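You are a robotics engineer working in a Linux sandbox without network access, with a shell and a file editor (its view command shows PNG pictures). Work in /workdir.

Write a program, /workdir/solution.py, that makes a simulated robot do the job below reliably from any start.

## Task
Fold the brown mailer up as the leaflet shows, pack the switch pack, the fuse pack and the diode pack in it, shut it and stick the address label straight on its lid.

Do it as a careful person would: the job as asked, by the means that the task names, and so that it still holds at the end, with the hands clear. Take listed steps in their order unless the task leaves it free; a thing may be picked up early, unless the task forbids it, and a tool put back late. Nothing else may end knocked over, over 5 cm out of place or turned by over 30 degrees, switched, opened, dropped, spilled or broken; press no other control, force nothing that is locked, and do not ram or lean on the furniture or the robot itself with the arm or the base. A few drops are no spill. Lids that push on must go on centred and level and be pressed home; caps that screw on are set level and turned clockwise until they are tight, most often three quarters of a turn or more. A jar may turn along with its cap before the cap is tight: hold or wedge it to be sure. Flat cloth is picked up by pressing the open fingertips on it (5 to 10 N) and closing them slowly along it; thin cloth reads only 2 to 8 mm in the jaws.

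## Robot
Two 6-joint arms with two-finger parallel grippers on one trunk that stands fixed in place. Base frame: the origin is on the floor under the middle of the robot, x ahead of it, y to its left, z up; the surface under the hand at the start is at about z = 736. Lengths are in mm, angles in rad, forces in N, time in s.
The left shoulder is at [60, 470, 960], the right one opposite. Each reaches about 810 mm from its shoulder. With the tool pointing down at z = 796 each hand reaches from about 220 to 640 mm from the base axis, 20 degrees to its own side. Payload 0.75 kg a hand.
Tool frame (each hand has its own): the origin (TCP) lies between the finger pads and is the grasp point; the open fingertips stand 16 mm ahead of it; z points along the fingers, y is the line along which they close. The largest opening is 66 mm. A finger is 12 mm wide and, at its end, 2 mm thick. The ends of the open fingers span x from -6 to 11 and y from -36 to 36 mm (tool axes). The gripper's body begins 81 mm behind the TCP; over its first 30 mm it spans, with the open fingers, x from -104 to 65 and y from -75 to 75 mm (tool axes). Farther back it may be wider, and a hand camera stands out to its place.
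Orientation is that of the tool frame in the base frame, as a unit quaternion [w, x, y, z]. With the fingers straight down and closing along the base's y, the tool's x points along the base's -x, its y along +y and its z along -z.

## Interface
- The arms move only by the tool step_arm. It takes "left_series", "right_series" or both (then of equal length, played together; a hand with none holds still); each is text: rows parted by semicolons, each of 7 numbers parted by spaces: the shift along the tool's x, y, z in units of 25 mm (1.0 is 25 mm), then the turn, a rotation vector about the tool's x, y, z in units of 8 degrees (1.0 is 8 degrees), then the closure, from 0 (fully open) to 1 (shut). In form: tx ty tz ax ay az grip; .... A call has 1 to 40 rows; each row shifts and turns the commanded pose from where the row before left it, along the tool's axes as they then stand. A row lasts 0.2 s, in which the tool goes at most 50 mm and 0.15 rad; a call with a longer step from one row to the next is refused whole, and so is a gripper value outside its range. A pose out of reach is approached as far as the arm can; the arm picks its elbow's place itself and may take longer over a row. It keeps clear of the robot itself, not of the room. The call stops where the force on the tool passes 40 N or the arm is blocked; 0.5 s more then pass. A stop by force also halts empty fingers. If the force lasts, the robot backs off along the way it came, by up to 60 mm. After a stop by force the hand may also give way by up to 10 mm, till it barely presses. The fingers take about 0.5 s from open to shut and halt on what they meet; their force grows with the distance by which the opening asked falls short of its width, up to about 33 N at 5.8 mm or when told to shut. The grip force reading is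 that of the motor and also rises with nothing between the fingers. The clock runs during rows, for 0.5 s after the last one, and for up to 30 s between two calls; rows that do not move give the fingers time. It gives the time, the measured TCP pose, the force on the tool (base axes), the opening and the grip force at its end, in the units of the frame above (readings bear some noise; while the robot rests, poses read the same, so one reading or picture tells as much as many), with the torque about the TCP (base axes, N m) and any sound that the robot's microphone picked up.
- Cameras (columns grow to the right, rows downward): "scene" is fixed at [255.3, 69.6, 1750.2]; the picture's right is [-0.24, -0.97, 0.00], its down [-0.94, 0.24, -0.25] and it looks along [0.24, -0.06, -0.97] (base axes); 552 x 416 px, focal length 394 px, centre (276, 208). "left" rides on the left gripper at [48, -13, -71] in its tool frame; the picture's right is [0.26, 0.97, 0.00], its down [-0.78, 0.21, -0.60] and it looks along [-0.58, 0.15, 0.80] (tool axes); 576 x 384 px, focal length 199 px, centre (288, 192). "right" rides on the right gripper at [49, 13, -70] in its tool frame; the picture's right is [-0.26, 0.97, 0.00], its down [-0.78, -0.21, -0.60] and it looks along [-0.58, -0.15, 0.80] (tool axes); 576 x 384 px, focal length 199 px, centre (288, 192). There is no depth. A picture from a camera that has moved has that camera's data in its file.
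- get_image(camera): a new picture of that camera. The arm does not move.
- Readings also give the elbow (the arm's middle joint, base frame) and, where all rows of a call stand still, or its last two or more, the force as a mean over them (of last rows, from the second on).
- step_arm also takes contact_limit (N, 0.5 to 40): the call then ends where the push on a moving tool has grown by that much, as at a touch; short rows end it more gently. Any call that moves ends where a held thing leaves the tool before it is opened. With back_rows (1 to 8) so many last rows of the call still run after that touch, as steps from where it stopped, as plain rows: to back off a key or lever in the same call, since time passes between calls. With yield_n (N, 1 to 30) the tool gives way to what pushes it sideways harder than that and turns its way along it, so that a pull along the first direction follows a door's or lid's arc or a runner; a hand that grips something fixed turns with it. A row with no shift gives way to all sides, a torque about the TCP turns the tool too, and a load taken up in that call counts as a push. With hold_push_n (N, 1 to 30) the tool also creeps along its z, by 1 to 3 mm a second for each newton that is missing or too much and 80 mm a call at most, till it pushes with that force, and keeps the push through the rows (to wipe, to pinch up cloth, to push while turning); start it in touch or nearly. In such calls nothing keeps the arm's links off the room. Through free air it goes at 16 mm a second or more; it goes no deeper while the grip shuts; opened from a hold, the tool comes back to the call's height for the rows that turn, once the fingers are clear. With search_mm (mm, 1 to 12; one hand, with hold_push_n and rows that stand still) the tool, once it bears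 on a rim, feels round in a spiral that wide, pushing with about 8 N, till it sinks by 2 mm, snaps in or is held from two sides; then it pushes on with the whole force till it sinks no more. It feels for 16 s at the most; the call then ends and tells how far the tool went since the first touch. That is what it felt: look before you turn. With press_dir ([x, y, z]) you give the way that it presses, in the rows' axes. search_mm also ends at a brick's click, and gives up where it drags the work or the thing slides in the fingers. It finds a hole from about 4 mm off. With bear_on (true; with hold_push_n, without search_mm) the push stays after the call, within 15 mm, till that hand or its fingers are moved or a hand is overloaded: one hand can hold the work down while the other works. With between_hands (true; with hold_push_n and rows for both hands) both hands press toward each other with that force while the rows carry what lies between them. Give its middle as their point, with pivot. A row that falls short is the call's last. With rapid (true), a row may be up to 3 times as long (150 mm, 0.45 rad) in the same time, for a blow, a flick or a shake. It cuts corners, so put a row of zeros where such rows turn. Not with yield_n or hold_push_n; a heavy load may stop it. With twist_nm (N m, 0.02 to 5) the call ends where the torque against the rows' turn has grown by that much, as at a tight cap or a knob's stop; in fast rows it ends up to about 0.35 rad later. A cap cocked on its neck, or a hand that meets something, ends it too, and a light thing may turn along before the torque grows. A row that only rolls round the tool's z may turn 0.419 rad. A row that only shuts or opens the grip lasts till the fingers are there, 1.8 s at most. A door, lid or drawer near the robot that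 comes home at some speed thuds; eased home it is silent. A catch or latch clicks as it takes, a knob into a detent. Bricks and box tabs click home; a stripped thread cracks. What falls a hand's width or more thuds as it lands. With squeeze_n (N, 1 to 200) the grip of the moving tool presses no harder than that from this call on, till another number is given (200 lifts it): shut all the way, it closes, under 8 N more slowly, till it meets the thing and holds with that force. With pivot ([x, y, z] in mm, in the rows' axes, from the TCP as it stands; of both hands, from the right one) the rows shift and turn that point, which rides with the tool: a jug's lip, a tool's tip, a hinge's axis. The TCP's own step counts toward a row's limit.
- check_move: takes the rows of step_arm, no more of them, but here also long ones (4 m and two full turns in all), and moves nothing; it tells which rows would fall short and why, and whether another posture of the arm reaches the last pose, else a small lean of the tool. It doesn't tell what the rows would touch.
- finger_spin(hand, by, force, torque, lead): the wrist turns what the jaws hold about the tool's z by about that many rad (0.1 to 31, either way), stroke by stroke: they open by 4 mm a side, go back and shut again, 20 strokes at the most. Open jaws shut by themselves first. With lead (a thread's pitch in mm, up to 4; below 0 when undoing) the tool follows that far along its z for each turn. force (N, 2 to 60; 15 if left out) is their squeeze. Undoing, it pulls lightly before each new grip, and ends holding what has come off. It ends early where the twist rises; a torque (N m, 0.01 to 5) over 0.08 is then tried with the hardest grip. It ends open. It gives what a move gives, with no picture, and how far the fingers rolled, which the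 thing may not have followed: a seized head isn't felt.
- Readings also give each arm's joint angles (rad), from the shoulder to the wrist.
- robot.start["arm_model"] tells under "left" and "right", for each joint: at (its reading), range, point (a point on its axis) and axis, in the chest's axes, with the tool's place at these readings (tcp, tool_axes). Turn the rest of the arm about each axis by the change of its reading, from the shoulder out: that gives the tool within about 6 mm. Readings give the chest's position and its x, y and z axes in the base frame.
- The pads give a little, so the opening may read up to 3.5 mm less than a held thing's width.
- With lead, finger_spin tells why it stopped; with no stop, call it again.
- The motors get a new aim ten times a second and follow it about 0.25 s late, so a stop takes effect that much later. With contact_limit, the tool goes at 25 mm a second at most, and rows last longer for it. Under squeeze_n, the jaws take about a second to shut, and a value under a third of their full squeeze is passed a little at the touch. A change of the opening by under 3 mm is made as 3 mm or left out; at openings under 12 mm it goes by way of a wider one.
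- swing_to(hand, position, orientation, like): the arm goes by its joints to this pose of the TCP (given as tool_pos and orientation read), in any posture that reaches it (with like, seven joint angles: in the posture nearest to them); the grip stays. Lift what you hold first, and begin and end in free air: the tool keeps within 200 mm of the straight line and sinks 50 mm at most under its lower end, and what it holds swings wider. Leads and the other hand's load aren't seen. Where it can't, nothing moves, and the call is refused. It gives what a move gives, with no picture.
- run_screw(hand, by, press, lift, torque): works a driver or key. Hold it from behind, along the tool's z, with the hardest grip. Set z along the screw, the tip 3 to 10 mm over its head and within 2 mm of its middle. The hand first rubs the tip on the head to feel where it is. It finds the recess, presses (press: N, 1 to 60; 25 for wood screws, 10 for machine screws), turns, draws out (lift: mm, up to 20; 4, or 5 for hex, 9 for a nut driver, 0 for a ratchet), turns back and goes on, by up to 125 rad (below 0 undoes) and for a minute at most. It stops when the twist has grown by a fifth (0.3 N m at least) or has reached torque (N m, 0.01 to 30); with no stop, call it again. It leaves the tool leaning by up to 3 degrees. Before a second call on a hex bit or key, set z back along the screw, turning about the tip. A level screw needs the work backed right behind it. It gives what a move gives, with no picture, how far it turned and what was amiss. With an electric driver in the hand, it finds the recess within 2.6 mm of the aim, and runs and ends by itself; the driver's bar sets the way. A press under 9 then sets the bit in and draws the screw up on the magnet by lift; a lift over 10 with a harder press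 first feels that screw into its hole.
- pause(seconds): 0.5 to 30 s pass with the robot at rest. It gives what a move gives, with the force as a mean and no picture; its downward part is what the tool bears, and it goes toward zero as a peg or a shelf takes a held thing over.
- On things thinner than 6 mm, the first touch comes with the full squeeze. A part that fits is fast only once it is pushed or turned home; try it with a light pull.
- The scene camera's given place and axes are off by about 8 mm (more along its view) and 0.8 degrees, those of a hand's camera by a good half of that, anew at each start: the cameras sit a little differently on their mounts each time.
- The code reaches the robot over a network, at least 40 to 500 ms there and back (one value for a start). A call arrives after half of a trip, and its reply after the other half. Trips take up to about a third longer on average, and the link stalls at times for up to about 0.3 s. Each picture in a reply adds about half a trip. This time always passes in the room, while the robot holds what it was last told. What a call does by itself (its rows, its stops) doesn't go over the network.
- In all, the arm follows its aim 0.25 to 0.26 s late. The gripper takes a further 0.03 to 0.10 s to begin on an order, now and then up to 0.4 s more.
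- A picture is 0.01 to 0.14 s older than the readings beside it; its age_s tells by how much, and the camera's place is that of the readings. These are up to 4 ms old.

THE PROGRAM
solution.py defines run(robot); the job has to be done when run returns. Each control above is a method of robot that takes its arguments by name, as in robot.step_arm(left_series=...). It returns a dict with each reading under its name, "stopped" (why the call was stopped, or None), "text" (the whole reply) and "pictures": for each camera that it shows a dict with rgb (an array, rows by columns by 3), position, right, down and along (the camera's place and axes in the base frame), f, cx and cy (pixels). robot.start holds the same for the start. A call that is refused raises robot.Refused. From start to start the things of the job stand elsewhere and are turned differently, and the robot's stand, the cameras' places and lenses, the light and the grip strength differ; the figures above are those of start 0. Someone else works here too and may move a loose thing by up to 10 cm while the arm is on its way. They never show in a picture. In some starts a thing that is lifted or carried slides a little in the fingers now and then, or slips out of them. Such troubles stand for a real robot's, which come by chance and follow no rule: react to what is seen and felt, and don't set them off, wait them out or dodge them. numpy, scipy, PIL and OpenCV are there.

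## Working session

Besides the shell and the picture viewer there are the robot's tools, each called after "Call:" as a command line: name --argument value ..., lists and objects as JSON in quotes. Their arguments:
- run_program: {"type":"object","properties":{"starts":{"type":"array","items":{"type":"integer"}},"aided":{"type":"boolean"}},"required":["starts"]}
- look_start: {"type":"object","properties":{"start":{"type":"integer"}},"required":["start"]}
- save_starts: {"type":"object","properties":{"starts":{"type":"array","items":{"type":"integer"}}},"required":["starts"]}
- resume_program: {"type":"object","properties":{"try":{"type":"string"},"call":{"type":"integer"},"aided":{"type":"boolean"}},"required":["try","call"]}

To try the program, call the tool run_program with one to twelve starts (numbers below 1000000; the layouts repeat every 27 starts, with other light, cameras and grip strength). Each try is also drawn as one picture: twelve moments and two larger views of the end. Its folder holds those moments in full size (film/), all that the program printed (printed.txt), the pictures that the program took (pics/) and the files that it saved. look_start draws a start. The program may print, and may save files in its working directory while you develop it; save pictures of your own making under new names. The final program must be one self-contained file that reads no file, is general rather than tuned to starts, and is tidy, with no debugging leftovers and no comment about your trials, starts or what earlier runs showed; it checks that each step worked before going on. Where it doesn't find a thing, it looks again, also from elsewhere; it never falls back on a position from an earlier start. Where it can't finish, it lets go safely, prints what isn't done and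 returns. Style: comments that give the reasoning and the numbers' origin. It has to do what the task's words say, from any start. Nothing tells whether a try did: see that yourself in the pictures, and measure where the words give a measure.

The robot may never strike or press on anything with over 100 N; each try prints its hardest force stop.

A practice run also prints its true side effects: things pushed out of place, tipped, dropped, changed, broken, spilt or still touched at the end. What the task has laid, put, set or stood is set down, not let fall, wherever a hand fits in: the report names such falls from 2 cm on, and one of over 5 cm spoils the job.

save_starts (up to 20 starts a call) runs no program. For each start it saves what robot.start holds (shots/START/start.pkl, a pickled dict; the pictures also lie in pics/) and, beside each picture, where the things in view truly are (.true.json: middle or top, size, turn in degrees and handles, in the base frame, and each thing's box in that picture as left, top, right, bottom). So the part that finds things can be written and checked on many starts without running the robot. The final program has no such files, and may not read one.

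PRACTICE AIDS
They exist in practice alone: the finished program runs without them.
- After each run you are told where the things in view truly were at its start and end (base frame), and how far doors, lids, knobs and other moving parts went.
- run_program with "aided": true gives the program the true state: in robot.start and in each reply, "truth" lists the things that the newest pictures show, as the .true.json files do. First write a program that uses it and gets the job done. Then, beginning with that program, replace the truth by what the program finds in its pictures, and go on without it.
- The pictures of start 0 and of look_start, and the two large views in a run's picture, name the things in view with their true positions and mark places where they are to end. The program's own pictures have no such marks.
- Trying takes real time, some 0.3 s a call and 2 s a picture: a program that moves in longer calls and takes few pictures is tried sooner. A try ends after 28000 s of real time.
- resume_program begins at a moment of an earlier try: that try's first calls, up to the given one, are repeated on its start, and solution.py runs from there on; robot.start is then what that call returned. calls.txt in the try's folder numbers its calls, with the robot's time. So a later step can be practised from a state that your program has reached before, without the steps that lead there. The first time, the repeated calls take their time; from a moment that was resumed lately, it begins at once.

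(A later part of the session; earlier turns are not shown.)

```bash
cd /workdir
cat src/30_kinematics.py | sed -n 1,92p; python3 - <<'E'
import pickle,numpy as np
np.set_printoptions(suppress=True,precision=2)
f=open('runs/072_start8/log.pkl','rb')
while 1:
    try:e=pickle.load(f)
    except EOFError:break
    if 107<=e['n']<=111 and 'right_joint angles' in e: print(e['n'],e['call'],np.array(e['right_joint angles']),e['cmd']['right'][1])
E
```

```text
# ---------------------------------------------------------------------------
# The arms' kinematics and shape
# ---------------------------------------------------------------------------
# Six joints: waist, shoulder, elbow, forearm roll, wrist pitch, tool roll.  At
# zero the arm points straight up.  The lengths
# follow from the joints' places in robot.start["arm_model"].

UPPER_ARM, FOREARM, HAND = 305.85, 300.0, 199.7
JOINT_AXES = Z, Y, Y, Z, Y, Z
SHOULDER = {'left': np.array([60.0, 470.0, 960.0]), 'right': np.array([60.0, -470.0, 960.0])}
# The joints' ranges less a margin.  The wrist pitch stays well above zero and
# the elbow bent, because the robot's own solver loses its way at both.
JOINT_LOW = np.array([-2.6, -1.2, 0.3, -2.95, 0.3, -2.95])
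JOINT_HIGH = np.array([2.6, 1.37, 2.7, 2.95, 2.1, 2.95])

OPEN = 66.0
# A fingertip is a chisel edge at this z of the tool, between these two x.
TIP_Z, TIP_X = 15.5, (-1.0, 8.5)
TIP = np.array([np.mean(TIP_X), 0.0, TIP_Z])
FINGER_TAPER = 0.38  # how much thicker a finger gets per mm from its tip


def link_frames(shoulder, q):
    """The frames of the six joints and, last, of the tool."""
    frames = [shift(shoulder)]
    for j, (axis, length) in enumerate(zip(JOINT_AXES, (0, 0, UPPER_ARM, FOREARM, 0, 0))):
        frames.append(frames[-1] @ shift(length * Z) @ turn(axis, np.degrees(q[..., j])))
    return frames[1:] + [frames[-1] @ shift(HAND * Z)]


def forward(shoulder, q):
    return link_frames(shoulder, q)[-1]


def backward(shoulder, tool):
    """Joints for a tool pose, elbow up and wrist pitch positive.  Out of reach,
    the elbow comes out straight, which is outside its allowed range."""
    wrist = apply(tool, -HAND * Z) - shoulder
    cos_elbow = np.clip((dot(wrist, wrist) - UPPER_ARM ** 2 - FOREARM ** 2) / (2 * UPPER_ARM * FOREARM), -1, 1)
    waist, elbow = np.arctan2(wrist[..., 1], wrist[..., 0]), np.arccos(cos_elbow)
    lift = (np.arctan2(norm(wrist[..., :2]), wrist[..., 2])
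            - np.arctan2(FOREARM * np.sin(elbow), UPPER_ARM + FOREARM * cos_elbow))
    forearm = (turn(Z, np.degrees(waist)) @ turn(Y, np.degrees(lift + elbow)))[..., :3, :3]
    m = np.swapaxes(forearm, -1, -2) @ tool[..., :3, :3]
    return np.stack([waist, lift, elbow, np.arctan2(m[..., 1, 2], m[..., 0, 2]),
                     np.arccos(np.clip(m[..., 2, 2], -1, 1)), np.arctan2(m[..., 2, 1], -m[..., 2, 0])], -1)


def joint_margin(q):
    """How far (rad) the nearest joint is from its end.  The wrist bends less toward
    the side of the big camera, which would meet the forearm."""
    camera_side = 2.1 - 0.55 * np.clip(-1.3 * np.cos(q[..., 5]), 0, 1) - q[..., 4]
    return np.minimum(np.minimum(q - JOINT_LOW, JOINT_HIGH - q).min(-1), camera_side)


def trunk_gap(shoulder, tool):
    """The robot keeps the centre line of an arm 222 mm from the base's axis.  This is how much farther it is."""
    wrist = apply(tool, -HAND * Z)
    points = [shoulder + share * (wrist - shoulder) for share in (0.7, 0.85, 1)]
    return norm(np.array(points + [apply(tool, -HAND / 2 * Z), tool[..., :3, 3]]) * LEVEL).min(0) - 222


def hand_balls(gap):
    """Balls (x, y, z, radius in the tool frame) that fill the hand at this opening."""
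    balls = []
    for back in (3, 8, 15, 24, 36, 52, 70):  # each finger is a wedge that widens from its tip
        r = min(1 + 0.21 * back, 14)
        balls += [(x, side * (gap / 2 + 0.95 * r), TIP_Z - back, r) for side in (-1, 1)
                  for x in (TIP_X[0] - 0.4 * back + r, TIP_X[1] + 0.24 * back - r)]
    balls += [(x, y, -90, 15) for x in (-10, 10) for y in (-63, 63)]  # the ends of the fingers' rail
    balls += [(0, y, -95, 24) for y in (-36, 36)]
    balls += [(52, 0, -84, 19), (-80, 0, -112, 32)]  # the two cameras
    balls += [(-4, 0, -112, 38), (0, 0, -158, 36), (0, 0, -HAND, 42)]  # motors and wrist
    return np.array(balls, float)


# The fingers' tips, middles and roots and the hand's body; they suffice for coarse checks.
SPARSE = np.r_[4, 7, 16, 19, 24:39]


def moved_balls(pose, balls):
    centres = balls[:, :3] @ np.swapaxes(pose[..., :3, :3], -1, -2) + pose[..., None, :3, 3]
    return np.concatenate([centres, np.broadcast_to(balls[:, 3:], centres.shape[:-1] + (1,))], -1)


FOREARM_BALLS = np.array([(0, 0, z, 40) for z in (0, 60, 120, 180, 240)], float)


def balls_apart(a, b):
    """The least gap between two sets of balls."""
    gaps = norm(a[..., :, None, :3] - b[..., None, :, :3]) - a[..., :, None, 3] - b[..., None, :, 3]
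    return gaps.min((-1, -2))
107 step_arm [-0.09  0.21  0.    2.46  1.39  0.68 -1.4 ] [-0.08  0.42  2.25  1.41  0.68 -1.36]
108 step_arm [ 0.    0.35  0.    2.42  1.59  0.64 -1.54] [ 0.01  0.57  2.21  1.62  0.64 -1.53]
109 step_arm [ 0.01  0.36  0.    2.41  1.6   0.64 -1.55] [ 0.01  0.57  2.21  1.62  0.64 -1.53]
110 step_arm [ 0.43  0.26  0.    2.62  3.06  0.47 -2.08] [ 1.03  0.97  1.3  -0.66  1.33 -2.88]
111 swing_to [ 0.43  0.26  0.    2.62  3.06  0.47 -2.08] [ 1.03  0.97  1.3  -0.66  1.33 -2.88]
```

```bash
cd /workdir && python3 - <<'E'
import sys; sys.path.insert(0,'dev')
from ed import sub
# continuity of holds along a track
sub('65',"""        costs = [[np.maximum.accumulate(way_costs(self.room, *part, poses)) for part in zip(users, task.strokes)]
                 for _, task, users, poses in holds]""","""        costs = [[holding_costs(self.room, *part, poses) for part in zip(users, task.strokes)] for _, task, users, poses in holds]""")
sub('58',"def swept_balls(",'''def holding_costs(room, arm, stroke, track):
    """The same for keeping hold from the start of a track up to each of its poses.  No joint may flip on the way."""
    costs = way_costs(room, arm, stroke, track)
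    costs[1:][abs(np.diff(arm.solve(track[:, None] @ stroke.keys[2].tool), axis=0)).max(-1) > 0.6] = np.inf
    return np.maximum.accumulate(costs)


def swept_balls(''')
sub('58',"""Task = namedtuple('Task', 'strokes mismatch', defaults=(lambda a, b: 0,))""","""# lift is how far the holding hand raises its part of the mailer while the other gets underneath.
Task = namedtuple('Task', 'strokes mismatch lift', defaults=(lambda a, b: 0, 0))""")
sub('65','''    def perform(self, parts):''','''    def perform(self, parts, lift=0):''')
sub('65','''        self.take_hold(worker)
        keys = self.keys(worker)''','''        down = [Row(holder.arm.q, holder.arm.gap, holder.arm.push) for holder in holders]
        if lift:
            self.rig.move(*[Path(holder.arm).wait(push=NO_PUSH).by(lift * Z, 40) for holder in holders])
        self.take_hold(worker)
        if lift:
            self.rig.move(*[Path(holder.arm).by(-lift * Z, 30).wait(0.4, push=row.push) for holder, row in zip(holders, down)])
        keys = self.keys(worker)''')
sub('55','def doubling(','''def tipped(shape):
    """How the mailer hangs when its front wall is lifted by TIPPING."""
    angle = np.degrees(np.arcsin(TIPPING / flap_length('bottom')))
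    return shape.bent({'bottom': angle, 'front wall': 90 - angle})


def scooping(shape, name, along, hinge, goal, rest):
    """A finger slips under a flap while the mailer is tipped, and bends the hinge to the goal and back to rest."""
    outward, axis = PANELS[name].outward, hinge_axis(name)

    def keys_for(shape, ways):
        def key(angle, **more):
            bent, pitch = shape.bent({hinge: angle}), turn(axis, 36 + ways.follow * angle)
            return Key(under_edge(bent, name, ways, pitch @ ways.axes, rotate(pitch, -outward)), OPEN, bent, (name, hinge), **more)

        under = Key(touching(key(0).tool, ways.finger, OPEN, ways.spot + 10 * outward + 6 * Z, -Z), OPEN, tipped(shape), (name,), 40)
        near = under._replace(tool=shift(20 * outward) @ under.tool)
        arc = [key(angle) for angle in (*np.linspace(20, goal, 6), (goal + rest) / 2, rest)]
        return [backed_off(near, 20, 15), near, under, *arc, backed_off(arc[-1])]

    spots = spots_on(name, flap_length(name) - 20, along)
    return Stroke(shape, astride(name, spots, range(-36, 37, 12), (0, 0.12, 0.25)), keys_for)


def rolling(shape, names, along, stages):
    """Take the corner of a flap that is bent to an L between the fingers.  The lower finger slips under its
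    foot while the mailer is tipped and sets that upright; then the hand swings over the top and shuts.
    A stage gives the hinges' angles, the hand's pitch, how far the finger reaches past the corner, and the opening."""
    foot = names[0]
    outward, axis = PANELS[foot].outward, hinge_axis(foot)
    sandwich = [*names, *(n for n in NAMES if n.endswith('ear'))]

    def keys_for(shape, ways):
        def key(angles, pitch, depth, gap, **more):
            bent = shape.bent({'front wall': 90, **dict(zip(names, angles))})
            point = apply(bent.frame[foot], ways.spot - depth * outward)
            return Key(placed(turn(axis, pitch) @ ways.axes, fingertip(ways.finger, gap), point), gap, bent, sandwich, **more)

        arc = [key(*stage, speed=60 if stage[1] < 90 else 14) for stage in stages]
        under = arc[0]._replace(tool=shift(7 * Z) @ arc[0].tool, shape=tipped(arc[0].shape))
        near = under._replace(tool=shift(72 * outward) @ under.tool, shape=tipped(shape))
        off = arc[-1]._replace(gap=30.0, wait=0.6, speed=60)
        return [backed_off(near, 15, 10), near, under, *arc[1:], arc[-1]._replace(gap=0.0, wait=1.6), off, backed_off(off, 85, 0)]

    return Stroke(shape, astride(foot, spots_on(foot, flap_length(foot), along), range(-36, 37, 6)), keys_for)


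def doubling(''')
sub('55',"ALL_ROUND = np.arange(0, 360, 15)\n","ALL_ROUND = np.arange(0, 360, 15)\nTIPPING = 28.0  # lifting the front wall by that much leaves room for a fingertip under the sides\n")
s=open('src/70_folding.py').read()
a=s.index('def lift_front_wall'); 
s=s[:a]+'''# A crease springs back by nearly half, so a wall is folded until its ears meet the sides, and held there.
WALL_CREASE = 138


def fold_front_wall(shape):
    """Take the front wall while the blank is tipped up, set the bottom down and bend the wall against the table."""
    goals = {'bottom': 0, 'front wall': max(shape.slope('front wall'), 55)}, {'front wall': WALL_CREASE}, {'front wall': 88}
    return Task([pinching(shape, 'front wall', spots_on('front wall', 42, (-55, -28, 28, 55), MID), goals, 12)])


def fold_back_wall(shape):
    """The finger starts high on the lid and slides toward its hinge, so as not to break that one."""
    now = shape.angles['back wall']
    ways = all_ways(spots_on('lid', 62, (-58, -25, 25, 58)), np.arange(30, 151, 15), (15, 22, 30, 42),
                    UPPER_ROLLS, follows=(0.2, 0.35, 0.5, 0.65))
    stroke = sweeping(shape, 'lid', ways, {'back wall': WALL_CREASE + 6}, dwell=20, back_to=(85 - now) / (WALL_CREASE + 6 - now),
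                      slide=-30 * Y, rubbing=['front wall'], force=3)
    holder = pressing(shape, on_card([140], (-25, 0, 25)), [shape.bent({'back wall': a}) for a in (120, 145)], 3 * Y - 20 * Z)
    return Task([stroke, holder], out_of_line(X, 90))


def holding_front(shape, side, places=(-28, -45, -62), slope=91, toward=0.0):
    """A pinch on the front wall, at one of these distances from its middle toward the side that is worked on."""
    spots = [(SIDES[side] * x, -94, MID) for x in places]
    return pinching(shape, 'front wall', spots, push=toward * SIDES[side] * X - 12 * Z, slopes=(slope, slope))


def fold_ear(shape, side, end):
    """The finger pushes low down, where it hardly bends the wall.  It may brush the other ear."""
    name, sx, sy = f'{side} {end} ear', SIDES[side], ENDS[end]
    elevations = (32, 37, 42, 48) if end == 'back' else (42, 50, 58, 66)
    ways = all_ways([(117 * sx, 70 * sy, 0)], sy * (90 - sx * np.arange(10, 81, 10)), elevations, ALL_ROUND[::2],
                    follows=(0.15, 0.25, 0.35, 0.5))
    others = [f'{side} {other} ear' for other in ENDS if other != end]
    return Task([sweeping(shape, name, ways, {name: 146}, dwell=5, rubbing=others, back_to=0.45, haste=2.5), holding_front(shape, side)])


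def side_panels(side):
    return [f'{side} {part}' for part in ('outer wall', 'wall top', 'inner wall')]


def side_angles(side, *angles):
    return dict(zip(side_panels(side), angles))


def crease_top(shape, side):
    """Of the two creases at a side's top, the outer one has to be the softer, or the tab stays above its slot.
    It is broken while the front ear still sticks out and keeps the outer wall flat."""
    _, top, inner = side_panels(side)
    return Task([scooping(shape, inner, SIDES[side] * np.array([20, 30]), top, 122, 50),
                 holding_front(shape, side, (20, 35, -20), 85, 2)], lift=TIPPING)


def roll_side(shape, side):
    stages = (((0, 135, 0), 33, 8, 60), ((22, 115, 0), 33, 13, 56), ((45, 95, 0), 34, 15, 54), ((70, 76, 0), 38, 15, 54),
              ((90, 74, 0), 44, 15, 54), ((90, 82, 0), 62, 17, 52), ((90, 92, 14), 78, 22, 50), ((90, 92, 38), 90, 31, 45),
              ((90, 92, 58), 90, 43, 34), ((90, 85, 80), 90, 50, 23), ((90, 90, 90), 90, 52, 10))
    return Task([rolling(shape, side_panels(side), SIDES[side] * np.array([12, 20, 28]), stages),
                 holding_front(shape, side, (-20, -35, -50), toward=2)], lift=TIPPING)
'''
open('src/70_folding.py','w').write(s)
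sub('dev/aid.py','b.perform(parts)','b.perform(parts,task.lift)')
open('dev/x_back.py','w').write('''STEPS=[(tip_up,1,{'bottom':42,'back wall':42},lambda A:A['back wall']>25),
 (fold_front_wall,0,{'bottom':0,'front wall':82},lambda A:A['front wall']>65),
 (fold_back_wall,0,{'back wall':82},lambda A:A['back wall']>68)]
for d in SIDES:
    ear=lambda e,d=d:(lambda s:fold_ear(s,d,e),0,{f'{d} {e} ear':82},lambda A,n=f'{d} {e} ear':A[n]>68)
    sl=lambda A,d=d:sum(A[n] for n in side_panels(d))
    STEPS+=[ear('back'),(lambda s,d=d:crease_top(s,d),0,side_angles(d,0,64,0),lambda A,sl=sl:sl(A)>40),ear('front'),
      (lambda s,d=d:roll_side(s,d),0,side_angles(d,90,90,90),lambda A,sl=sl:sl(A)>255)]
def main(robot):
    fine('perform',8)
    steps(begin(robot,Handler),STEPS,1)
''')
E
N=40 ./go.sh x_back 063_start8/state_81 063_start0/state_210
```

```text
81 161s step 1 [0]
81 161s SETBACK 1 there is no place on the table where the arms can do this
```

```bash
cd /workdir && cat dev/why.py dev/ways.py; cat > /tmp/w.py <<'E'
import sys; sys.path[:0]=['/workdir','/workdir/dev']
from lib import *
from why import why
s=Mailer(angles={'bottom':38,'back wall':38})
why(lambda: fold_front_wall(s))
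s=Mailer(angles={'front wall':82,'back wall':35})
why(lambda: fold_back_wall(s))
s=Mailer(angles={'front wall':82,'back wall':80,'right back ear':82})
why(lambda: crease_top(s,'right'))
s=s.bent({'right wall top':64})
why(lambda: fold_ear(s,'right','front'))
s=s.bent({'right front ear':82})
why(lambda: roll_side(s,'right'))
E
python3 /tmp/w.py
```

```text
import sys; sys.path.insert(0,'/workdir'); import lib; from lib import *
import collections
def why(make,pick=0,limit=14):
    got=[]; old=lib.Stroke
    lib.Stroke=lambda shape,ways,keys_for,also=(),fingers=(1,):got.append((shape,ways,keys_for,fingers))
    make(); lib.Stroke=old; shape,ways,kf,fingers=got[pick]; worst=[(9,)]*len(ways.cost)
    for k,key in enumerate(kf(shape,ways)):
        hand=hand_balls(key.gap); balls=moved_balls(key.tool,hand); tips=fingertip(np.outer(fingers,ways.finger),key.gap)
        wanted=np.minimum(0.17*(TIP_Z-hand[:,2]),20)
        for n in [n for n in NAMES if n not in key.touching]+['table']:
            g=(balls[...,2] if n=='table' else key.shape.distance(balls[...,:3],[n]))-hand[:,3]; r=(g+1)/(wanted+1)
            worst=[min(w,(r[i].min(),k,n,int(r[i].argmin()),g[i,r[i].argmin()])) for i,w in enumerate(worst)]
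    for i in sorted(range(len(worst)),key=lambda i:-worst[i][0])[:limit]:
        w=worst[i]; print(ways.spot[i].round(),'head',round(heading(-ways.axes[i,:3,2])),'f',ways.finger[i],ways.follow[i],'room %.2f key %d %s ball %d gap %.0f'%w)
import sys; sys.path.insert(0,'/workdir/dev'); from why import *
def show(st,n=8):
    w=st.ways; o=np.argsort(w.cost)[:n]; r=[]
    for i in o:
        a=w.axes[i]; z=-a[:3,2]; az=heading(z); el=np.degrees(np.arcsin(np.clip(z[2],-1,1))); ro=-yaw_of(inverse(leaning(az,el,0))@a)%360
        r.append('%d/%d/%d/%d/%.2g:%.1f'%(round(az),round(el),round(ro),w.finger[i],w.follow[i],w.cost[i]))
    print(len(w.cost),*r)
[ 55. -94.   2.] head -90 f -1.0 0 room -0.25 key 13 lid ball 29 gap -6
[ 55. -94.   2.] head -90 f 1.0 0 room -0.25 key 13 lid ball 28 gap -6
[ 28. -94.   2.] head -90 f -1.0 0 room -0.25 key 13 lid ball 29 gap -6
[ 28. -94.   2.] head -90 f 1.0 0 room -0.25 key 13 lid ball 28 gap -6
[-28. -94.   2.] head -90 f -1.0 0 room -0.25 key 13 lid ball 29 gap -6
[-28. -94.   2.] head -90 f 1.0 0 room -0.25 key 13 lid ball 28 gap -6
[-55. -94.   2.] head -90 f -1.0 0 room -0.25 key 13 lid ball 29 gap -6
[-55. -94.   2.] head -90 f 1.0 0 room -0.25 key 13 lid ball 28 gap -6
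[ 55. -94.   2.] head -78 f 1.0 0 room -0.25 key 13 right wing ball 30 gap -6
[-55. -94.   2.] head -102 f -1.0 0 room -0.25 key 13 left wing ball 31 gap -6
[ 55. -94.   2.] head -78 f -1.0 0 room -0.25 key 13 lid ball 31 gap -6
[-55. -94.   2.] head -102 f 1.0 0 room -0.25 key 13 lid ball 30 gap -6
[ 55. -94.   2.] head -102 f -1.0 0 room -0.26 key 13 lid ball 31 gap -6
[ 28. -94.   2.] head -102 f -1.0 0 room -0.26 key 13 lid ball 31 gap -6
[-58. 176.   0.] head 105 f 1 0.2 room 0.42 key 1 lid ball 18 gap 2
[-58. 176.   0.] head 105 f 1 0.35 room 0.42 key 1 lid ball 18 gap 2
[ 58. 176.   0.] head 75 f 1 0.2 room 0.42 key 1 lid ball 16 gap 2
[ 58. 176.   0.] head 75 f 1 0.35 room 0.42 key 1 lid ball 16 gap 2
[-58. 176.   0.] head 105 f 1 0.2 room 0.37 key 1 tuck ball 26 gap 4
[-58. 176.   0.] head 105 f 1 0.35 room 0.37 key 1 tuck ball 26 gap 4
[-58. 176.   0.] head 105 f 1 0.5 room 0.37 key 1 tuck ball 26 gap 4
[ 58. 176.   0.] head 75 f 1 0.2 room 0.37 key 1 tuck ball 24 gap 4
[ 58. 176.   0.] head 75 f 1 0.35 room 0.37 key 1 tuck ball 24 gap 4
[ 58. 176.   0.] head 75 f 1 0.5 room 0.37 key 1 tuck ball 24 gap 4
[-58. 176.   0.] head 105 f 1 0.5 room 0.32 key 2 lid ball 18 gap 1
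[ 58. 176.   0.] head 75 f 1 0.5 room 0.32 key 2 lid ball 16 gap 1
[-58. 176.   0.] head 105 f 1 0.2 room 0.31 key 1 tuck ball 21 gap 2
[-58. 176.   0.] head 105 f 1 0.35 room 0.31 key 1 tuck ball 21 gap 2
[195. -20.   0.] head 0 f -1.0 0.0 room 1.57 key 1 table ball 28 gap 29
[195. -20.   0.] head 0 f 1.0 0.0 room 1.57 key 1 table ball 31 gap 29
[195. -20.   0.] head 0 f 1.0 0.12 room 1.57 key 1 table ball 31 gap 29
[195. -20.   0.] head 0 f 1.0 0.25 room 1.57 key 1 table ball 31 gap 29
[195. -30.   0.] head 0 f -1.0 0.0 room 1.57 key 1 table ball 28 gap 29
[195. -30.   0.] head 0 f 1.0 0.0 room 1.57 key 1 table ball 31 gap 29
[195. -30.   0.] head 0 f 1.0 0.12 room 1.57 key 1 table ball 31 gap 29
[195. -30.   0.] head 0 f 1.0 0.25 room 1.57 key 1 table ball 31 gap 29
[195. -20.   0.] head -12 f -1.0 0.0 room 1.49 key 1 table ball 30 gap 27
[195. -20.   0.] head -12 f -1.0 0.12 room 1.49 key 1 table ball 30 gap 27
[195. -20.   0.] head -12 f -1.0 0.25 room 1.49 key 1 table ball 30 gap 27
[195. -20.   0.] head 12 f 1.0 0.0 room 1.49 key 1 table ball 31 gap 27
[195. -30.   0.] head -12 f -1.0 0.0 room 1.49 key 1 table ball 30 gap 27
[195. -30.   0.] head -12 f -1.0 0.12 room 1.49 key 1 table ball 30 gap 27
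[117. -70.   0.] head -60 f 1 0.5 room 0.04 key 7 right front ear ball 16 gap -1
[117. -70.   0.] head -40 f 1 0.35 room 0.04 key 7 right front ear ball 17 gap -1
[117. -70.   0.] head -60 f 1 0.5 room 0.02 key 3 right front ear ball 8 gap -1
[117. -70.   0.] head -40 f 1 0.5 room 0.01 key 7 right wing ball 31 gap -1
[117. -70.   0.] head -60 f 1 0.5 room 0.01 key 3 right front ear ball 13 gap -1
[117. -70.   0.] head -70 f 1 0.5 room -0.02 key 6 right inner wall ball 28 gap -1
[117. -70.   0.] head -50 f 1 0.35 room -0.03 key 6 right inner wall ball 31 gap -2
[117. -70.   0.] head -70 f 1 0.5 room -0.04 key 7 right front ear ball 19 gap -1
[117. -70.   0.] head -40 f 1 0.35 room -0.05 key 6 right inner wall ball 29 gap -2
[117. -70.   0.] head -50 f 1 0.35 room -0.06 key 10 right inner wall ball 34 gap -2
[117. -70.   0.] head -50 f 1 0.5 room -0.06 key 3 right front ear ball 13 gap -1
[117. -70.   0.] head -70 f 1 0.5 room -0.06 key 7 right front ear ball 16 gap -1
[117. -70.   0.] head -50 f 1 0.5 room -0.07 key 3 right front ear ball 13 gap -1
[117. -70.   0.] head -80 f 1 0.5 room -0.08 key 9 right inner wall ball 28 gap -2
[146. -12.   0.] head 0 f 1.0 0 room 0.82 key 12 right wing ball 34 gap 14
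[146. -20.   0.] head 6 f 1.0 0 room 0.65 key 12 right wing ball 34 gap 11
[146. -20.   0.] head 0 f 1.0 0 room 0.55 key 12 front wall ball 20 gap 4
[146. -12.   0.] head -6 f 1.0 0 room 0.55 key 12 front wall ball 24 gap 6
[146. -28.   0.] head 12 f 1.0 0 room 0.50 key 15 tuck ball 34 gap 8
[146. -20.   0.] head -12 f -1.0 0 room 0.31 key 12 front wall ball 23 gap 2
[146. -28.   0.] head 6 f 1.0 0 room 0.31 key 12 front wall ball 20 gap 2
[146. -12.   0.] head 6 f 1.0 0 room 0.21 key 12 right wing ball 34 gap 3
[146. -12.   0.] head -18 f -1.0 0 room 0.20 key 12 front wall ball 27 gap 2
[146. -12.   0.] head -12 f -1.0 0 room 0.10 key 12 right wing ball 35 gap 1
[146. -12.   0.] head -12 f 1.0 0 room 0.07 key 12 front wall ball 24 gap -0
[146. -20.   0.] head 12 f 1.0 0 room 0.07 key 12 right wing ball 34 gap 0
[146. -28.   0.] head -6 f -1.0 0 room 0.04 key 12 front wall ball 23 gap -1
[146. -20.   0.] head -6 f 1.0 0 room 0.01 key 12 front wall ball 20 gap -1
```

```bash
cd /workdir && python3 - <<'E'
import sys; sys.path.insert(0,'dev')
from ed import sub
sub('55',"def pinching(shape, name, spots, goals=(), dwell=0.0, also_clear_of=(), push=NO_PUSH, slopes=(38, 360)):","def pinching(shape, name, spots, goals=(), dwell=0.0, rubbing=(), push=NO_PUSH, slopes=(38, 360), skews=np.arange(-50, 51, 12.5)):")
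sub('55',"placed(ways.axes, TIP, ways.spot), gap, bent, (name,), **more)","placed(ways.axes, TIP, ways.spot), gap, bent, (name, *rubbing), **more)")
sub('55',"astride(name, spots, np.arange(-50, 51, 12.5)), keys_for, also_clear_of)","astride(name, spots, skews), keys_for)")
sub('55',"cost=3 + 3 * ways.axes[:, :3, 2] @ outward)","cost=3 + 3 * ways.axes[:, :3, 2] @ rotate(turn(Z, np.mean(skews)), outward))")
sub('55',"under = arc[0]._replace(tool=shift(7 * Z) @ arc[0].tool,","under = arc[0]._replace(tool=shift(7 * Z - (ways.spot + 22) * Y) @ arc[0].tool,")
sub('70',"MID), goals, 12)])","MID), goals, 12, carried_by('lid'))])")
sub('70',"SIDES[side] * np.array([12, 20, 28]), stages)","range(-20, 21, 5), stages)")
s=open('src/70_folding.py').read()
a=s.index('def fold_ear'); b=s.index('def side_panels')
s=s[:a]+'''EAR_CREASE = 146


def fold_back_ear(shape, side):
    """The wing stands over this ear, so it is pushed from the side, low down, where that hardly bends the wall."""
    name, sx = f'{side} back ear', SIDES[side]
    ways = all_ways([(117 * sx, 70, 0)], 90 - sx * np.arange(10, 81, 10), (32, 37, 42, 48), ALL_ROUND[::2],
                    follows=(0.15, 0.25, 0.35, 0.5))
    return Task([sweeping(shape, name, ways, {name: EAR_CREASE}, dwell=5, rubbing=[f'{side} front ear'], back_to=0.45, haste=2.5),
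                 holding_front(shape, side)])


def fold_front_ear(shape, side):
    """This ear is taken from above and twisted round."""
    name, sx = f'{side} front ear', SIDES[side]
    return Task([pinching(shape, name, [(110 * sx, -86, MID)], ({name: EAR_CREASE}, {name: 88}), 6, skews=-sx * np.arange(60, 121, 10)),
                 holding_front(shape, side, (-45, -62))], held={'front wall': 91})


'''+s[b:]
open('src/70_folding.py','w').write(s)
E
grep -n "held" src/*.py | head
```

```text
src/35_arms.py:183:                # Card that brushes both fingers counts as a thing held and lost; the move can go on from there.
src/35_arms.py:184:                brushed = re.search(r'row (\d+).*held thing left', reply['stopped'] or '')
src/40_vision.py:116:    """One least-squares step that heeds outliers little.  The unknowns are held
src/55_strokes.py:273:        held = shape.bent({name: shape.angles[name] + lack})
src/55_strokes.py:274:        keys = [key(held, min(28 + 1.7 * abs(lack), OPEN))._replace(shape=shape, touching=()), key(held, wait=1.0, push=push)]
src/70_folding.py:18:    """With the back wall held down, all that lies before it is one long lever."""
src/70_folding.py:24:# A crease springs back by nearly half, so a wall is folded until its ears meet the sides, and held there.
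src/70_folding.py:67:                 holding_front(shape, side, (-45, -62))], held={'front wall': 91})
```

```bash
cd /workdir && python3 - <<'E'
import sys; sys.path.insert(0,'dev')
from ed import sub
sub('70',"return Task([pinching(shape, name, [(110 * sx, -86, MID)]","return Task([pinching(shape.bent({'front wall': 91}), name, [(110 * sx, -86, MID)]")
sub('70',", held={'front wall': 91})",")")
sub('65','''        down = [Row(holder.arm.q, holder.arm.gap, holder.arm.push) for holder in holders]
''','''        holds = [self.keys(holder)[2] for holder in holders]
        for hold in holds:
            self.mailer = self.mailer.bent(hold.shape.angles)
            self.look(worker.arm)
''')
sub('65',"wait(0.4, push=row.push) for holder, row in zip(holders, down)]","wait(0.4, push=hold.push) for holder, hold in zip(holders, holds)]")
sub('dev/x_back.py',"fold_ear(s,d,e)","{'back':fold_back_ear,'front':fold_front_ear}[e](s,d)")
E
N=50 ./go.sh x_back 063_start8/state_81 063_start0/state_210
```

```text
81 161s step 1 [0]
81 161s SETBACK 1 there is no place on the table where the arms can do this
```

```bash
cd /workdir && cat > /tmp/w.py <<'E'
import sys; sys.path[:0]=['/workdir','/workdir/dev']
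from lib import *
from why import why
s=Mailer(angles={'bottom':38,'back wall':38})
why(lambda: fold_front_wall(s),0,3)
s=Mailer(angles={'front wall':82,'back wall':80,'right back ear':82,'right wall top':64})
why(lambda: fold_front_ear(s,'right'),0,8)
s=s.bent({'right front ear':82})
why(lambda: roll_side(s,'right'),0,8)
E
python3 /tmp/w.py
```

```text
[ 55. -94.   2.] head -90 f -1.0 0 room -0.11 key 13 back wall ball 29 gap -3
[ 55. -94.   2.] head -90 f 1.0 0 room -0.11 key 13 back wall ball 28 gap -3
[ 28. -94.   2.] head -90 f -1.0 0 room -0.11 key 13 back wall ball 29 gap -3
[110. -86.   2.] head -80 f 1.0 0 room 0.43 key 15 right wing ball 34 gap 7
[110. -86.   2.] head -90 f 1.0 0 room 0.08 key 11 front wall ball 16 gap -0
[110. -86.   2.] head -100 f -1.0 0 room -0.11 key 11 front wall ball 19 gap -2
[110. -86.   2.] head -100 f 1.0 0 room -0.32 key 11 front wall ball 16 gap -3
[110. -86.   2.] head -110 f -1.0 0 room -0.52 key 11 front wall ball 19 gap -5
[110. -86.   2.] head -110 f 1.0 0 room -0.79 key 10 front wall ball 16 gap -7
[110. -86.   2.] head -90 f -1.0 0 room -0.82 key 8 lid ball 35 gap -18
[110. -86.   2.] head -70 f 1.0 0 room -0.85 key 17 right wing ball 34 gap -16
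[146.   5.   0.] head -12 f 1.0 0 room 0.98 key 12 front wall ball 24 gap 12
[146.  20.   0.] head -18 f 1.0 0 room 0.93 key 1 table ball 29 gap 17
[146.  15.   0.] head -18 f 1.0 0 room 0.93 key 1 table ball 29 gap 17
[146.  -5.   0.] head -6 f 1.0 0 room 0.92 key 12 front wall ball 24 gap 11
[146. -15.   0.] head 0 f 1.0 0 room 0.90 key 12 front wall ball 24 gap 11
[146.  10.   0.] head -12 f 1.0 0 room 0.88 key 12 right wing ball 34 gap 15
[146.   0.   0.] head -6 f 1.0 0 room 0.79 key 12 right wing ball 34 gap 13
[146.  20.   0.] head -24 f 1.0 0 room 0.78 key 1 table ball 29 gap 14
```

```bash
cd /workdir && python3 - <<'E'
import sys; sys.path.insert(0,'dev')
from ed import sub
sub('70',"carried_by('lid'))])","carried_by('back wall'))])")
sub('55',", slopes=(38, 360), skews=np.arange(-50, 51, 12.5)):",", slopes=(38, 360)):")
sub('55',"astride(name, spots, skews), keys_for)","astride(name, spots, np.arange(-50, 51, 12.5)), keys_for)")
sub('55',"@ rotate(turn(Z, np.mean(skews)), outward))","@ outward)")
sub('55',"haste=1.0, force=0.0):","haste=1.0, force=0.0, heel=0.0):")
sub('55',"point = apply(frame, ways.spot + slid * slide - off * Z)","point = apply(frame, ways.spot + slid * slide - (off + FINGER_TAPER * heel) * Z)")
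sub('55',"return Key(touching(axes, ways.finger, gap, point, frame[:3, 2]), gap, bent, rubbing,","return Key(touching(axes, ways.finger, gap, point, frame[:3, 2]) @ shift(heel * Z), gap, bent, rubbing,")
s=open('src/70_folding.py').read()
a=s.index('def fold_front_ear'); b=s.index('def side_panels')
s=s[:a]+'''def fold_front_ear(shape, side):
    """This ear is open from above, so the flank of the fingers can push its top edge round."""
    name = f'{side} front ear'
    ways = all_ways([(114 * SIDES[side], -104.5, 0)], ALL_ROUND[::2], (66, 78), ALL_ROUND[::2])
    return Task([sweeping(shape.bent({'front wall': 91}), name, ways, {name: EAR_CREASE}, dwell=5, rubbing=[name, f'{side} back ear'],
                          back_to=0.6, heel=16), holding_front(shape, side)])


'''+s[b:]
open('src/70_folding.py','w').write(s)
E
N=50 ./go.sh x_back 063_start8/state_81 063_start0/state_210
```

```text
81 161s step 1 [50]
86 177s tow R@[55,-94,2] az-90 el0 r90 f0(440.0,-260.0)/10.0
87 179s engage R@[55,-94,2] az-90 el0 r90 f0
96 210s step 2 [118, 236]
101 227s tow R@[28,-94,2] az-90 el0 r90 f0(440.0,-220.0)/150.0
102 237s engage R@[25,176,0] az90 el15 r135 f0.5 L@[140,-25,3] az-30 el54 r225 f0
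112 278s step 3 [18, 34]
117 302s tow R@[28,-94,2] az-90 el0 r270 f0(400.0,-180.0)/-80.0
118 310s engage R@[117,70,0] az20 el32 r60 f0.35 L@[-28,-94,2] az-128 el0 r90 f0
```

```bash
cd /workdir && cat dev/mock.py; tail -3 /tmp/mock/*063_start8*81*/log.txt
```

```text
"""dry run of solution.py from a saved state, without physics or pictures: python3 dev/mock.py [state]"""
import sys,os,gzip,pickle; sys.path.insert(0,'/workdir')
os.makedirs('/tmp/mock',exist_ok=True); os.chdir('/tmp/mock')
import solution as S, numpy as np
f=sys.argv[1] if len(sys.argv)>1 else open('/workdir/dev/resume.txt').read().split()[0]
st=pickle.load(gzip.open(f'/workdir/runs/{f}.gz' if '/' in f else f'/workdir/mock/{f}.gz'))
d='/tmp/mock/'+f.replace('/','_'); os.makedirs(d,exist_ok=True); os.chdir(d)
os.environ['STATE']=f
class R:
    start=st['arms'][0]['reply']; Refused=KeyError
def move(self,*paths,**k):
    for p in paths:
        if p.rows:
            for r in p.rows: p.arm.command(r)
    S.SPY.t+=.2*max([len(p.rows) for p in paths],default=0)+1; S.SPY.n+=1
S.Rig.move=move; S.Rig.settle=lambda *a,**k:None; S.Rig.pause=lambda *a:None; S.Arm.joints=lambda s:s.q
S.Bench.look=lambda s,*a,**k:None; S.MOCK=True; S.save=lambda *a:None
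_perf=S.Handler.perform
def after(f):
    def g(b,parts,*a,**k):
        keys=b.keys(parts[0]); A=dict(b.mailer.angles); r=f(b,parts,*a,**k)
        if b.mailer.angles==A:
            b.mailer=b.mailer.bent(S.OUT[0])
        return r
    return g
S.Handler.perform=after(_perf)
try: S.run(R)
except SystemExit: pass
print(open('log.txt').read(),end='')
112 278s step 3 [18, 34]
117 302s tow R@[28,-94,2] az-90 el0 r270 f0(400.0,-180.0)/-80.0
118 310s engage R@[117,70,0] az20 el32 r60 f0.35 L@[-28,-94,2] az-128 el0 r90 f0
```

```bash
cd /workdir && python3 - <<'E'
import sys; sys.path.insert(0,'dev')
from ed import sub
sub('dev/mock.py',"""        if b.mailer.angles==A:
            b.mailer=b.mailer.bent(S.OUT[0])""","""        b.mailer=b.mailer.bent({**A,**S.OUT[0]})""")
E
N=50 ./go.sh x_back 063_start8/state_81 063_start0/state_210 | tail -22
```

```text
101 227s tow R@[28,-94,2] az-90 el0 r90 f0(440.0,-220.0)/150.0
102 237s engage R@[25,176,0] az90 el15 r135 f0.5 L@[140,-25,3] az-30 el54 r225 f0
112 278s step 3 [18, 34]
117 302s tow R@[28,-94,2] az-90 el0 r270 f0(400.0,-180.0)/-80.0
118 310s engage R@[117,70,0] az20 el32 r60 f0.35 L@[-28,-94,2] az-128 el0 r90 f0
128 337s step 4 [65, 44]
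129 342s engage R@[195,-30,0] az-0 el0 r270 f0.25 L@[-20,-94,2] az-128 el0 r90 f0
141 367s step 5 [132, 34]
142 372s engage R@[114,-104,0] az-90 el78 r120 f0 L@[-28,-94,2] az-128 el0 r90 f0
152 397s step 6 [27, 40]
157 415s tow R@[55,-94,2] az-90 el0 r90 f0(460.0,-160.0)/-50.0
158 424s engage R@[146,20,0] az-24 el0 r270 f0 L@[-35,-94,2] az-128 el0 r270 f0
170 455s step 7 [16, 28]
176 485s tow R@[-28,-94,2] az-90 el0 r90 f0(360.0,-120.0)/110.0
177 494s engage R@[-117,70,0] az160 el32 r300 f0.35 L@[28,-94,2] az-65 el0 r270 f0
187 520s step 8 [65, 45]
188 527s engage R@[-195,-30,0] az180 el0 r90 f0.25 L@[20,-94,2] az-65 el0 r90 f0
200 552s step 9 [132, 28]
201 555s engage R@[-114,-104,0] az180 el66 r60 f0 L@[28,-94,2] az-65 el0 r90 f0
211 580s step 10 [27, 36]
212 584s engage R@[-146,20,0] az-156 el0 r90 f0 L@[35,-94,2] az-65 el0 r90 f0
224 616s DONE
```

Call:
resume_program --try "063_start8" --call 81 --aided true

```text
start 8: the program crashed; ended at 317 s after 77 calls; force stops 0; side effects: none; picture: runs/073_start8/film.png
truly, at the start (base frame, mm): brown mailer middle [460.0, -242.0, 746.0], turned 3.0 degrees; switch pack middle [305.0, 65.0, 753.0], turned 39.0 degrees; brown mailer inside top [460.0, -238.0, 748.0], turned 3.0 degrees; fuse pack middle [399.0, 77.0, 753.0], turned 27.0 degrees; diode pack middle [413.0, 158.0, 753.0], turned 112.0 degrees; address label middle [541.0, 6.0, 820.0], turned -60.0 degrees; brown mailer left outer wall middle [346.0, -249.0, 746.0], turned to -0.0 degrees (shut 90.0, open 0.0); brown mailer left wall top middle [311.0, -251.0, 746.0], turned to -0.0 degrees (shut 90.0, open 0.0); brown mailer left back ear middle [353.0, -167.0, 746.0], turned to 0.0 degrees (shut 90.0, open 0.0); brown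 mailer tuck flap middle [446.0, -1.0, 746.0], turned to -0.0 degrees (shut 90.0, open 0.0); brown mailer left inner wall middle [277.0, -253.0, 746.0], turned to -0.0 degrees (shut 90.0, open 0.0); brown mailer left front ear middle [363.0, -330.0, 746.0], turned to -0.0 degrees (shut 90.0, open 0.0); brown mailer back wall middle [456.0, -159.0, 746.0], turned to -0.0 degrees (shut 90.0, open 0.0); brown mailer left lid wing middle [356.0, -84.0, 746.0], turned to 0.0 degrees (shut 90.0, open 0.0); brown mailer front wall middle [465.0, -325.0, 746.0], turned to 0.0 degrees (shut 90.0, open 0.0); brown mailer lid middle [451.0, -78.0, 746.0], turned to -0.0 degrees (shut 90.0, open 0.0)
truly, at the end (base frame, mm): brown mailer middle [484.0, -168.0, 746.0], turned 169.0 degrees; switch pack middle [305.0, 65.0, 753.0], turned 39.0 degrees; brown mailer inside top [484.0, -171.0, 748.0], turned 169.0 degrees; fuse pack middle [399.0, 77.0, 753.0], turned 27.0 degrees; diode pack middle [413.0, 158.0, 753.0], turned 112.0 degrees; address label middle [541.0, 6.0, 820.0], turned -60.0 degrees; brown mailer right front ear middle [395.0, -92.0, 776.0], turned to -1.2 degrees (shut 90.0, open 0.0); brown mailer right wall top middle [337.0, -139.0, 746.0], turned to 0.4 degrees (shut 90.0, open 0.0); brown mailer right outer wall middle [372.0, -145.0, 746.0], turned to -0.0 degrees (shut 90.0, open 0.0); brown mailer right inner wall middle [304.0, -132.0, 747.0], turned to -0.0 degrees (shut 90.0, open 0.0); brown mailer right lid wing middle [362.0, -299.0, 796.0], turned to 0.7 degrees (shut 90.0, open 0.0); brown mailer lid middle [455.0, -318.0, 795.0], turned to -1.9 degrees (shut 90.0, open 0.0); brown mailer right back ear middle [369.0, -225.0, 760.0], turned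 to 0.6 degrees (shut 90.0, open 0.0); brown mailer tuck flap middle [441.0, -387.0, 828.0], turned to 0.9 degrees (shut 90.0, open 0.0); brown mailer back wall middle [469.0, -246.0, 761.0], turned to 26.6 degrees (shut 90.0, open 0.0); brown mailer front wall middle [495.0, -112.0, 777.0], turned to 80.8 degrees (shut 90.0, open 0.0)
truly, parts that move: brown mailer left outer wall turns from 90 (shut) to 0 (open) degrees: -0 at the start, -0 to 1.2 on the way, 0.7 at the end; brown mailer left wall top turns from 90 (shut) to 0 (open) degrees: -0 at the start, -0 to -0 on the way, -0 at the end; brown mailer left back ear turns from 90 (shut) to 0 (open) degrees: 0 at the start, 0 to 1.1 on the way, 1 at the end; brown mailer tuck flap turns from 90 (shut) to 0 (open) degrees: -0 at the start, -0 to 1 on the way, 0.9 at the end; brown mailer left inner wall turns from 90 (shut) to 0 (open) degrees: -0 at the start, -0 to -0 on the way, -0 at the end; brown mailer left front ear turns from 90 (shut) to 0 (open) degrees: -0 at the start, -2.6 to -0 on the way, -1.2 at the end; brown mailer back wall turns from 90 (shut) to 0 (open) degrees: -0 at the start, -0 to 38.2 on the way, 26.6 at the end; brown mailer left lid wing turns from 90 (shut) to 0 (open) degrees: 0 at the start, 0 to 0.2 on the way, 0.2 at the end
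test
```

```bash
cd /workdir && W=400 ./l.sh
```

```text
== 073_start8
84 172s look M[460,-229,779]/4/38 B38 tip38
90 183s look M[439,-253,779]/9/38 B38 tip38
93 186s engage R@[55,-94,2] az-90 el0 r90 f0
109 222s perform F60 tip0 T4|F108|F136|RFe-3 LFe-3|F97 B35 T2|F81
111 222s look M[441,-262,746]/10/0 F81 B35
121 246s look M[478,-185,746]/160/0 F81 B34
126 260s look M[478,-182,752]/163/6 F81 B34
126 260s engage R@[58,176,0] az75 el15 r90 f0.2 L@[140,-25,3] az-30 el54 r225 f0
155 316s perform B31 T2|B26|B17|B27
158 316s look M[484,-168,746]/169/0 F81 B27 lid-2
states 93 111 126 158
```

```bash
cd /workdir && sed -n 8,14p runs/073_start8/log.txt | cut -c1-200; ls runs/073_start8/pics | tr '\n' ' '; cat dev/sheet.py dev/tr3.py
```

```text
111 222s look (439.3,-259.7)/10.3 M[441,-262,746]/10/0 F81 B35
111 222s SAVED 
111 222s step 2 [34, 266]
119 246s tow R@[55,-94,2] az-90 el0 r90 f0(480.0,-180.0)/160.0
121 246s look (478.0,-183.5)/159.9 M[478,-185,746]/160/0 F81 B34
126 260s look (478.3,-184.2)/162.6 M[478,-182,752]/163/6 F81 B34
126 260s engage R@[58,176,0] az75 el15 r90 f0.2 L@[140,-25,3] az-30 el54 r225 f0
104_left.json 104_left.png 107_scene.json 107_scene.png 108_right.json 108_right.png 114_scene.json 114_scene.png 115_right.json 115_right.png 117_scene.json 117_scene.png 118_right.json 118_right.png 138_scene.json 138_scene.png 139_right.json 139_right.png 141_scene.json 141_scene.png 142_right.json 142_right.png 149_scene.json 149_scene.png 150_right.json 150_right.png 154_scene.json 154_scene.png 155_right.json 155_right.png 156_left.json 156_left.png 161_scene.json 161_scene.png 162_right.json 162_right.png 189_scene.json 189_scene.png 190_right.json 190_right.png 191_left.json 191_left.png import sys,glob,os
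from PIL import Image,ImageDraw
def sheet(files,out='/workdir/v/s.png',cols=3,scale=1.0):
    ims=[Image.open(f).convert('RGB') for f in files]
    w=int(max(i.width for i in ims)*scale);h=int(max(i.height for i in ims)*scale)
    W=Image.new('RGB',(w*cols,h*((len(ims)+cols-1)//cols)))
    for k,(i,f) in enumerate(zip(ims,files)):
        i=i.resize((int(i.width*scale),int(i.height*scale)),Image.LANCZOS); ImageDraw.Draw(i).text((3,3),os.path.basename(f),fill=(255,255,0))
        W.paste(i,(w*(k%cols),h*(k//cols)))
    W.save(out)
if __name__=='__main__':
    sheet(sys.argv[3:],cols=int(sys.argv[1]),scale=float(sys.argv[2]))
"""tr3.py run first last l|r panel: nearest hand ball to a panel at true angles"""
import sys,pickle; sys.path.insert(0,'/workdir'); from lib import *
f=open(f'/workdir/runs/{sys.argv[1]}/log.pkl','rb'); a,b=map(int,sys.argv[2:4]); arm={'l':'left','r':'right'}[sys.argv[4]]; name=sys.argv[5]
np.set_printoptions(suppress=True,precision=0,linewidth=200)
while True:
    try: e=pickle.load(f)
    except EOFError: break
    if a<=e['n']<=b and 'time' in e and arm+'_tool_pos' in e:
        sent,q,sense,push,zero,trim,foot,mount=e['cmd'][arm]; S=SHOULDER[arm]
        rep=pose_of(Rotation.from_quat(np.roll(e[arm+'_orientation'],-1)).as_matrix(),e[arm+'_tool_pos']); qm=backward(S,rep)+zero
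        t,A=e['true']; m=Mailer(angles={**e['mailer'][1],**A}); T=inverse(e['mailer'][0])@foot@forward(S,qm); h=hand_balls(e[arm+'_gripper_width']); B=moved_balls(T,h)
        g=m.distance(B[:,:3],[name])-h[:,3]; i=g.argmin()
        print(e['n'],'%.0f'%A[name],'tip',apply(T,TIP),'ball',h[i],'at',B[i,:3],'gap %.0f'%g[i],rotate(inverse(e['mailer'][0]),e[arm+'_wrist_force']))
```

```bash
cd /workdir && P=runs/073_start8/pics; python3 dev/sheet.py 2 0.9 $P/149_scene.png $P/154_scene.png $P/155_right.png $P/156_left.png
```

```text
(no output)
```

View /workdir/v/s.png

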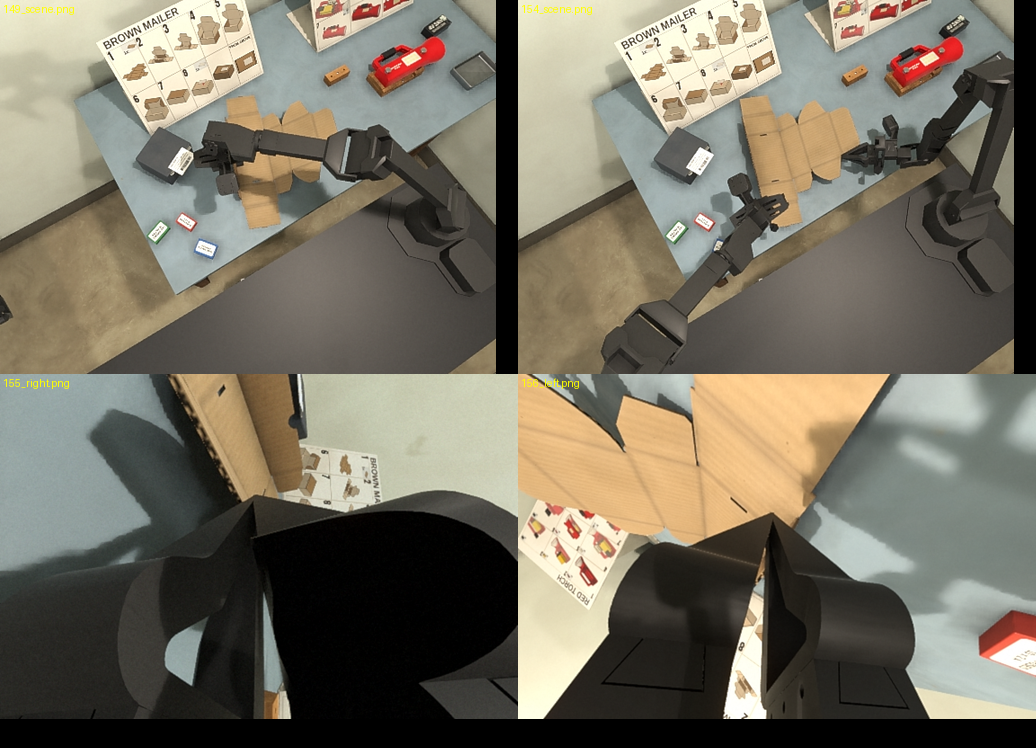

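```bash
cd /workdir && python3 - <<'E'
import sys; sys.path.insert(0,'dev')
from ed import sub
sub('55',"shares = (gaps + 1) / (np.minimum(0.17 * (TIP_Z - hand[:, 2]), 20) + 1)","shares = (gaps + 1) / (40 if key is keys[0] else np.minimum(0.17 * (TIP_Z - hand[:, 2]), 20) + 1)")
sub('55',"# The farther from the tips, the less sure is a ball's place relative to the card.","# The farther from the tips, the less sure is a ball's place relative to the card.\n            # The first key is reached at speed and before a close look.")
sub('55',"""            room[:, alive] = np.minimum(room[:, alive], [part.min(1) for part in np.split(shares, [20], 1)])""","""            if key is keys[0]:
                shares = np.where(shares > 0.3, np.inf, 0)
            room[:, alive] = np.minimum(room[:, alive], [part.min(1) for part in np.split(shares, [20], 1)])""")
sub('55',"shares = (gaps + 1) / (40 if key is keys[0] else np.minimum(0.17 * (TIP_Z - hand[:, 2]), 20) + 1)\n            if key is keys[0]:\n                shares = np.where(shares > 0.3, np.inf, 0)","shares = (gaps - 10) / 6 if key is keys[0] else (gaps + 1) / (np.minimum(0.17 * (TIP_Z - hand[:, 2]), 20) + 1)")
sub('55',"return [backed_off(first), first, *arc[:-1]","return [backed_off(key(0, lead + 16, 0), 40), first, *arc[:-1]")
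sub('70',"spots_on('lid', 62,","spots_on('lid', 85,")
sub('70',"slide=-30 * Y","slide=-50 * Y")
E
N=50 ./go.sh x_back 073_start8/state_111 063_start0/state_210 | grep -v tow
```

```text
111 222s step 2 [92, 266]
117 251s engage R@[25,200,0] az90 el15 r90 f0.2 L@[140,-25,3] az-30 el54 r225 f0
127 293s step 3 [16, 34]
133 324s engage R@[117,70,0] az40 el32 r90 f0.35 L@[-45,-94,2] az-115 el0 r270 f0
143 351s step 4 [65, 44]
144 359s engage R@[195,-30,0] az12 el0 r270 f0.12 L@[-20,-94,2] az-128 el0 r90 f0
156 384s step 5 [133, 34]
157 391s engage R@[114,-104,0] az-90 el78 r120 f0 L@[-45,-94,2] az-115 el0 r270 f0
167 416s step 6 [27, 40]
173 446s engage L@[146,-10,0] az-6 el0 r270 f0 R@[-50,-94,2] az-115 el0 r270 f0
185 477s step 7 [17, 28]
191 500s engage R@[-117,70,0] az160 el32 r300 f0.35 L@[45,-94,2] az-78 el0 r270 f0
201 526s step 8 [65, 45]
202 531s engage R@[-195,-30,0] az180 el0 r90 f0.25 L@[20,-94,2] az-65 el0 r270 f0
214 556s step 9 [134, 28]
215 563s engage R@[-114,-104,0] az180 el66 r60 f0 L@[28,-94,2] az-65 el0 r90 f0
225 588s step 10 [27, 36]
226 592s engage R@[-146,15,0] az-162 el0 r90 f0 L@[35,-94,2] az-65 el0 r90 f0
238 624s DONE
```

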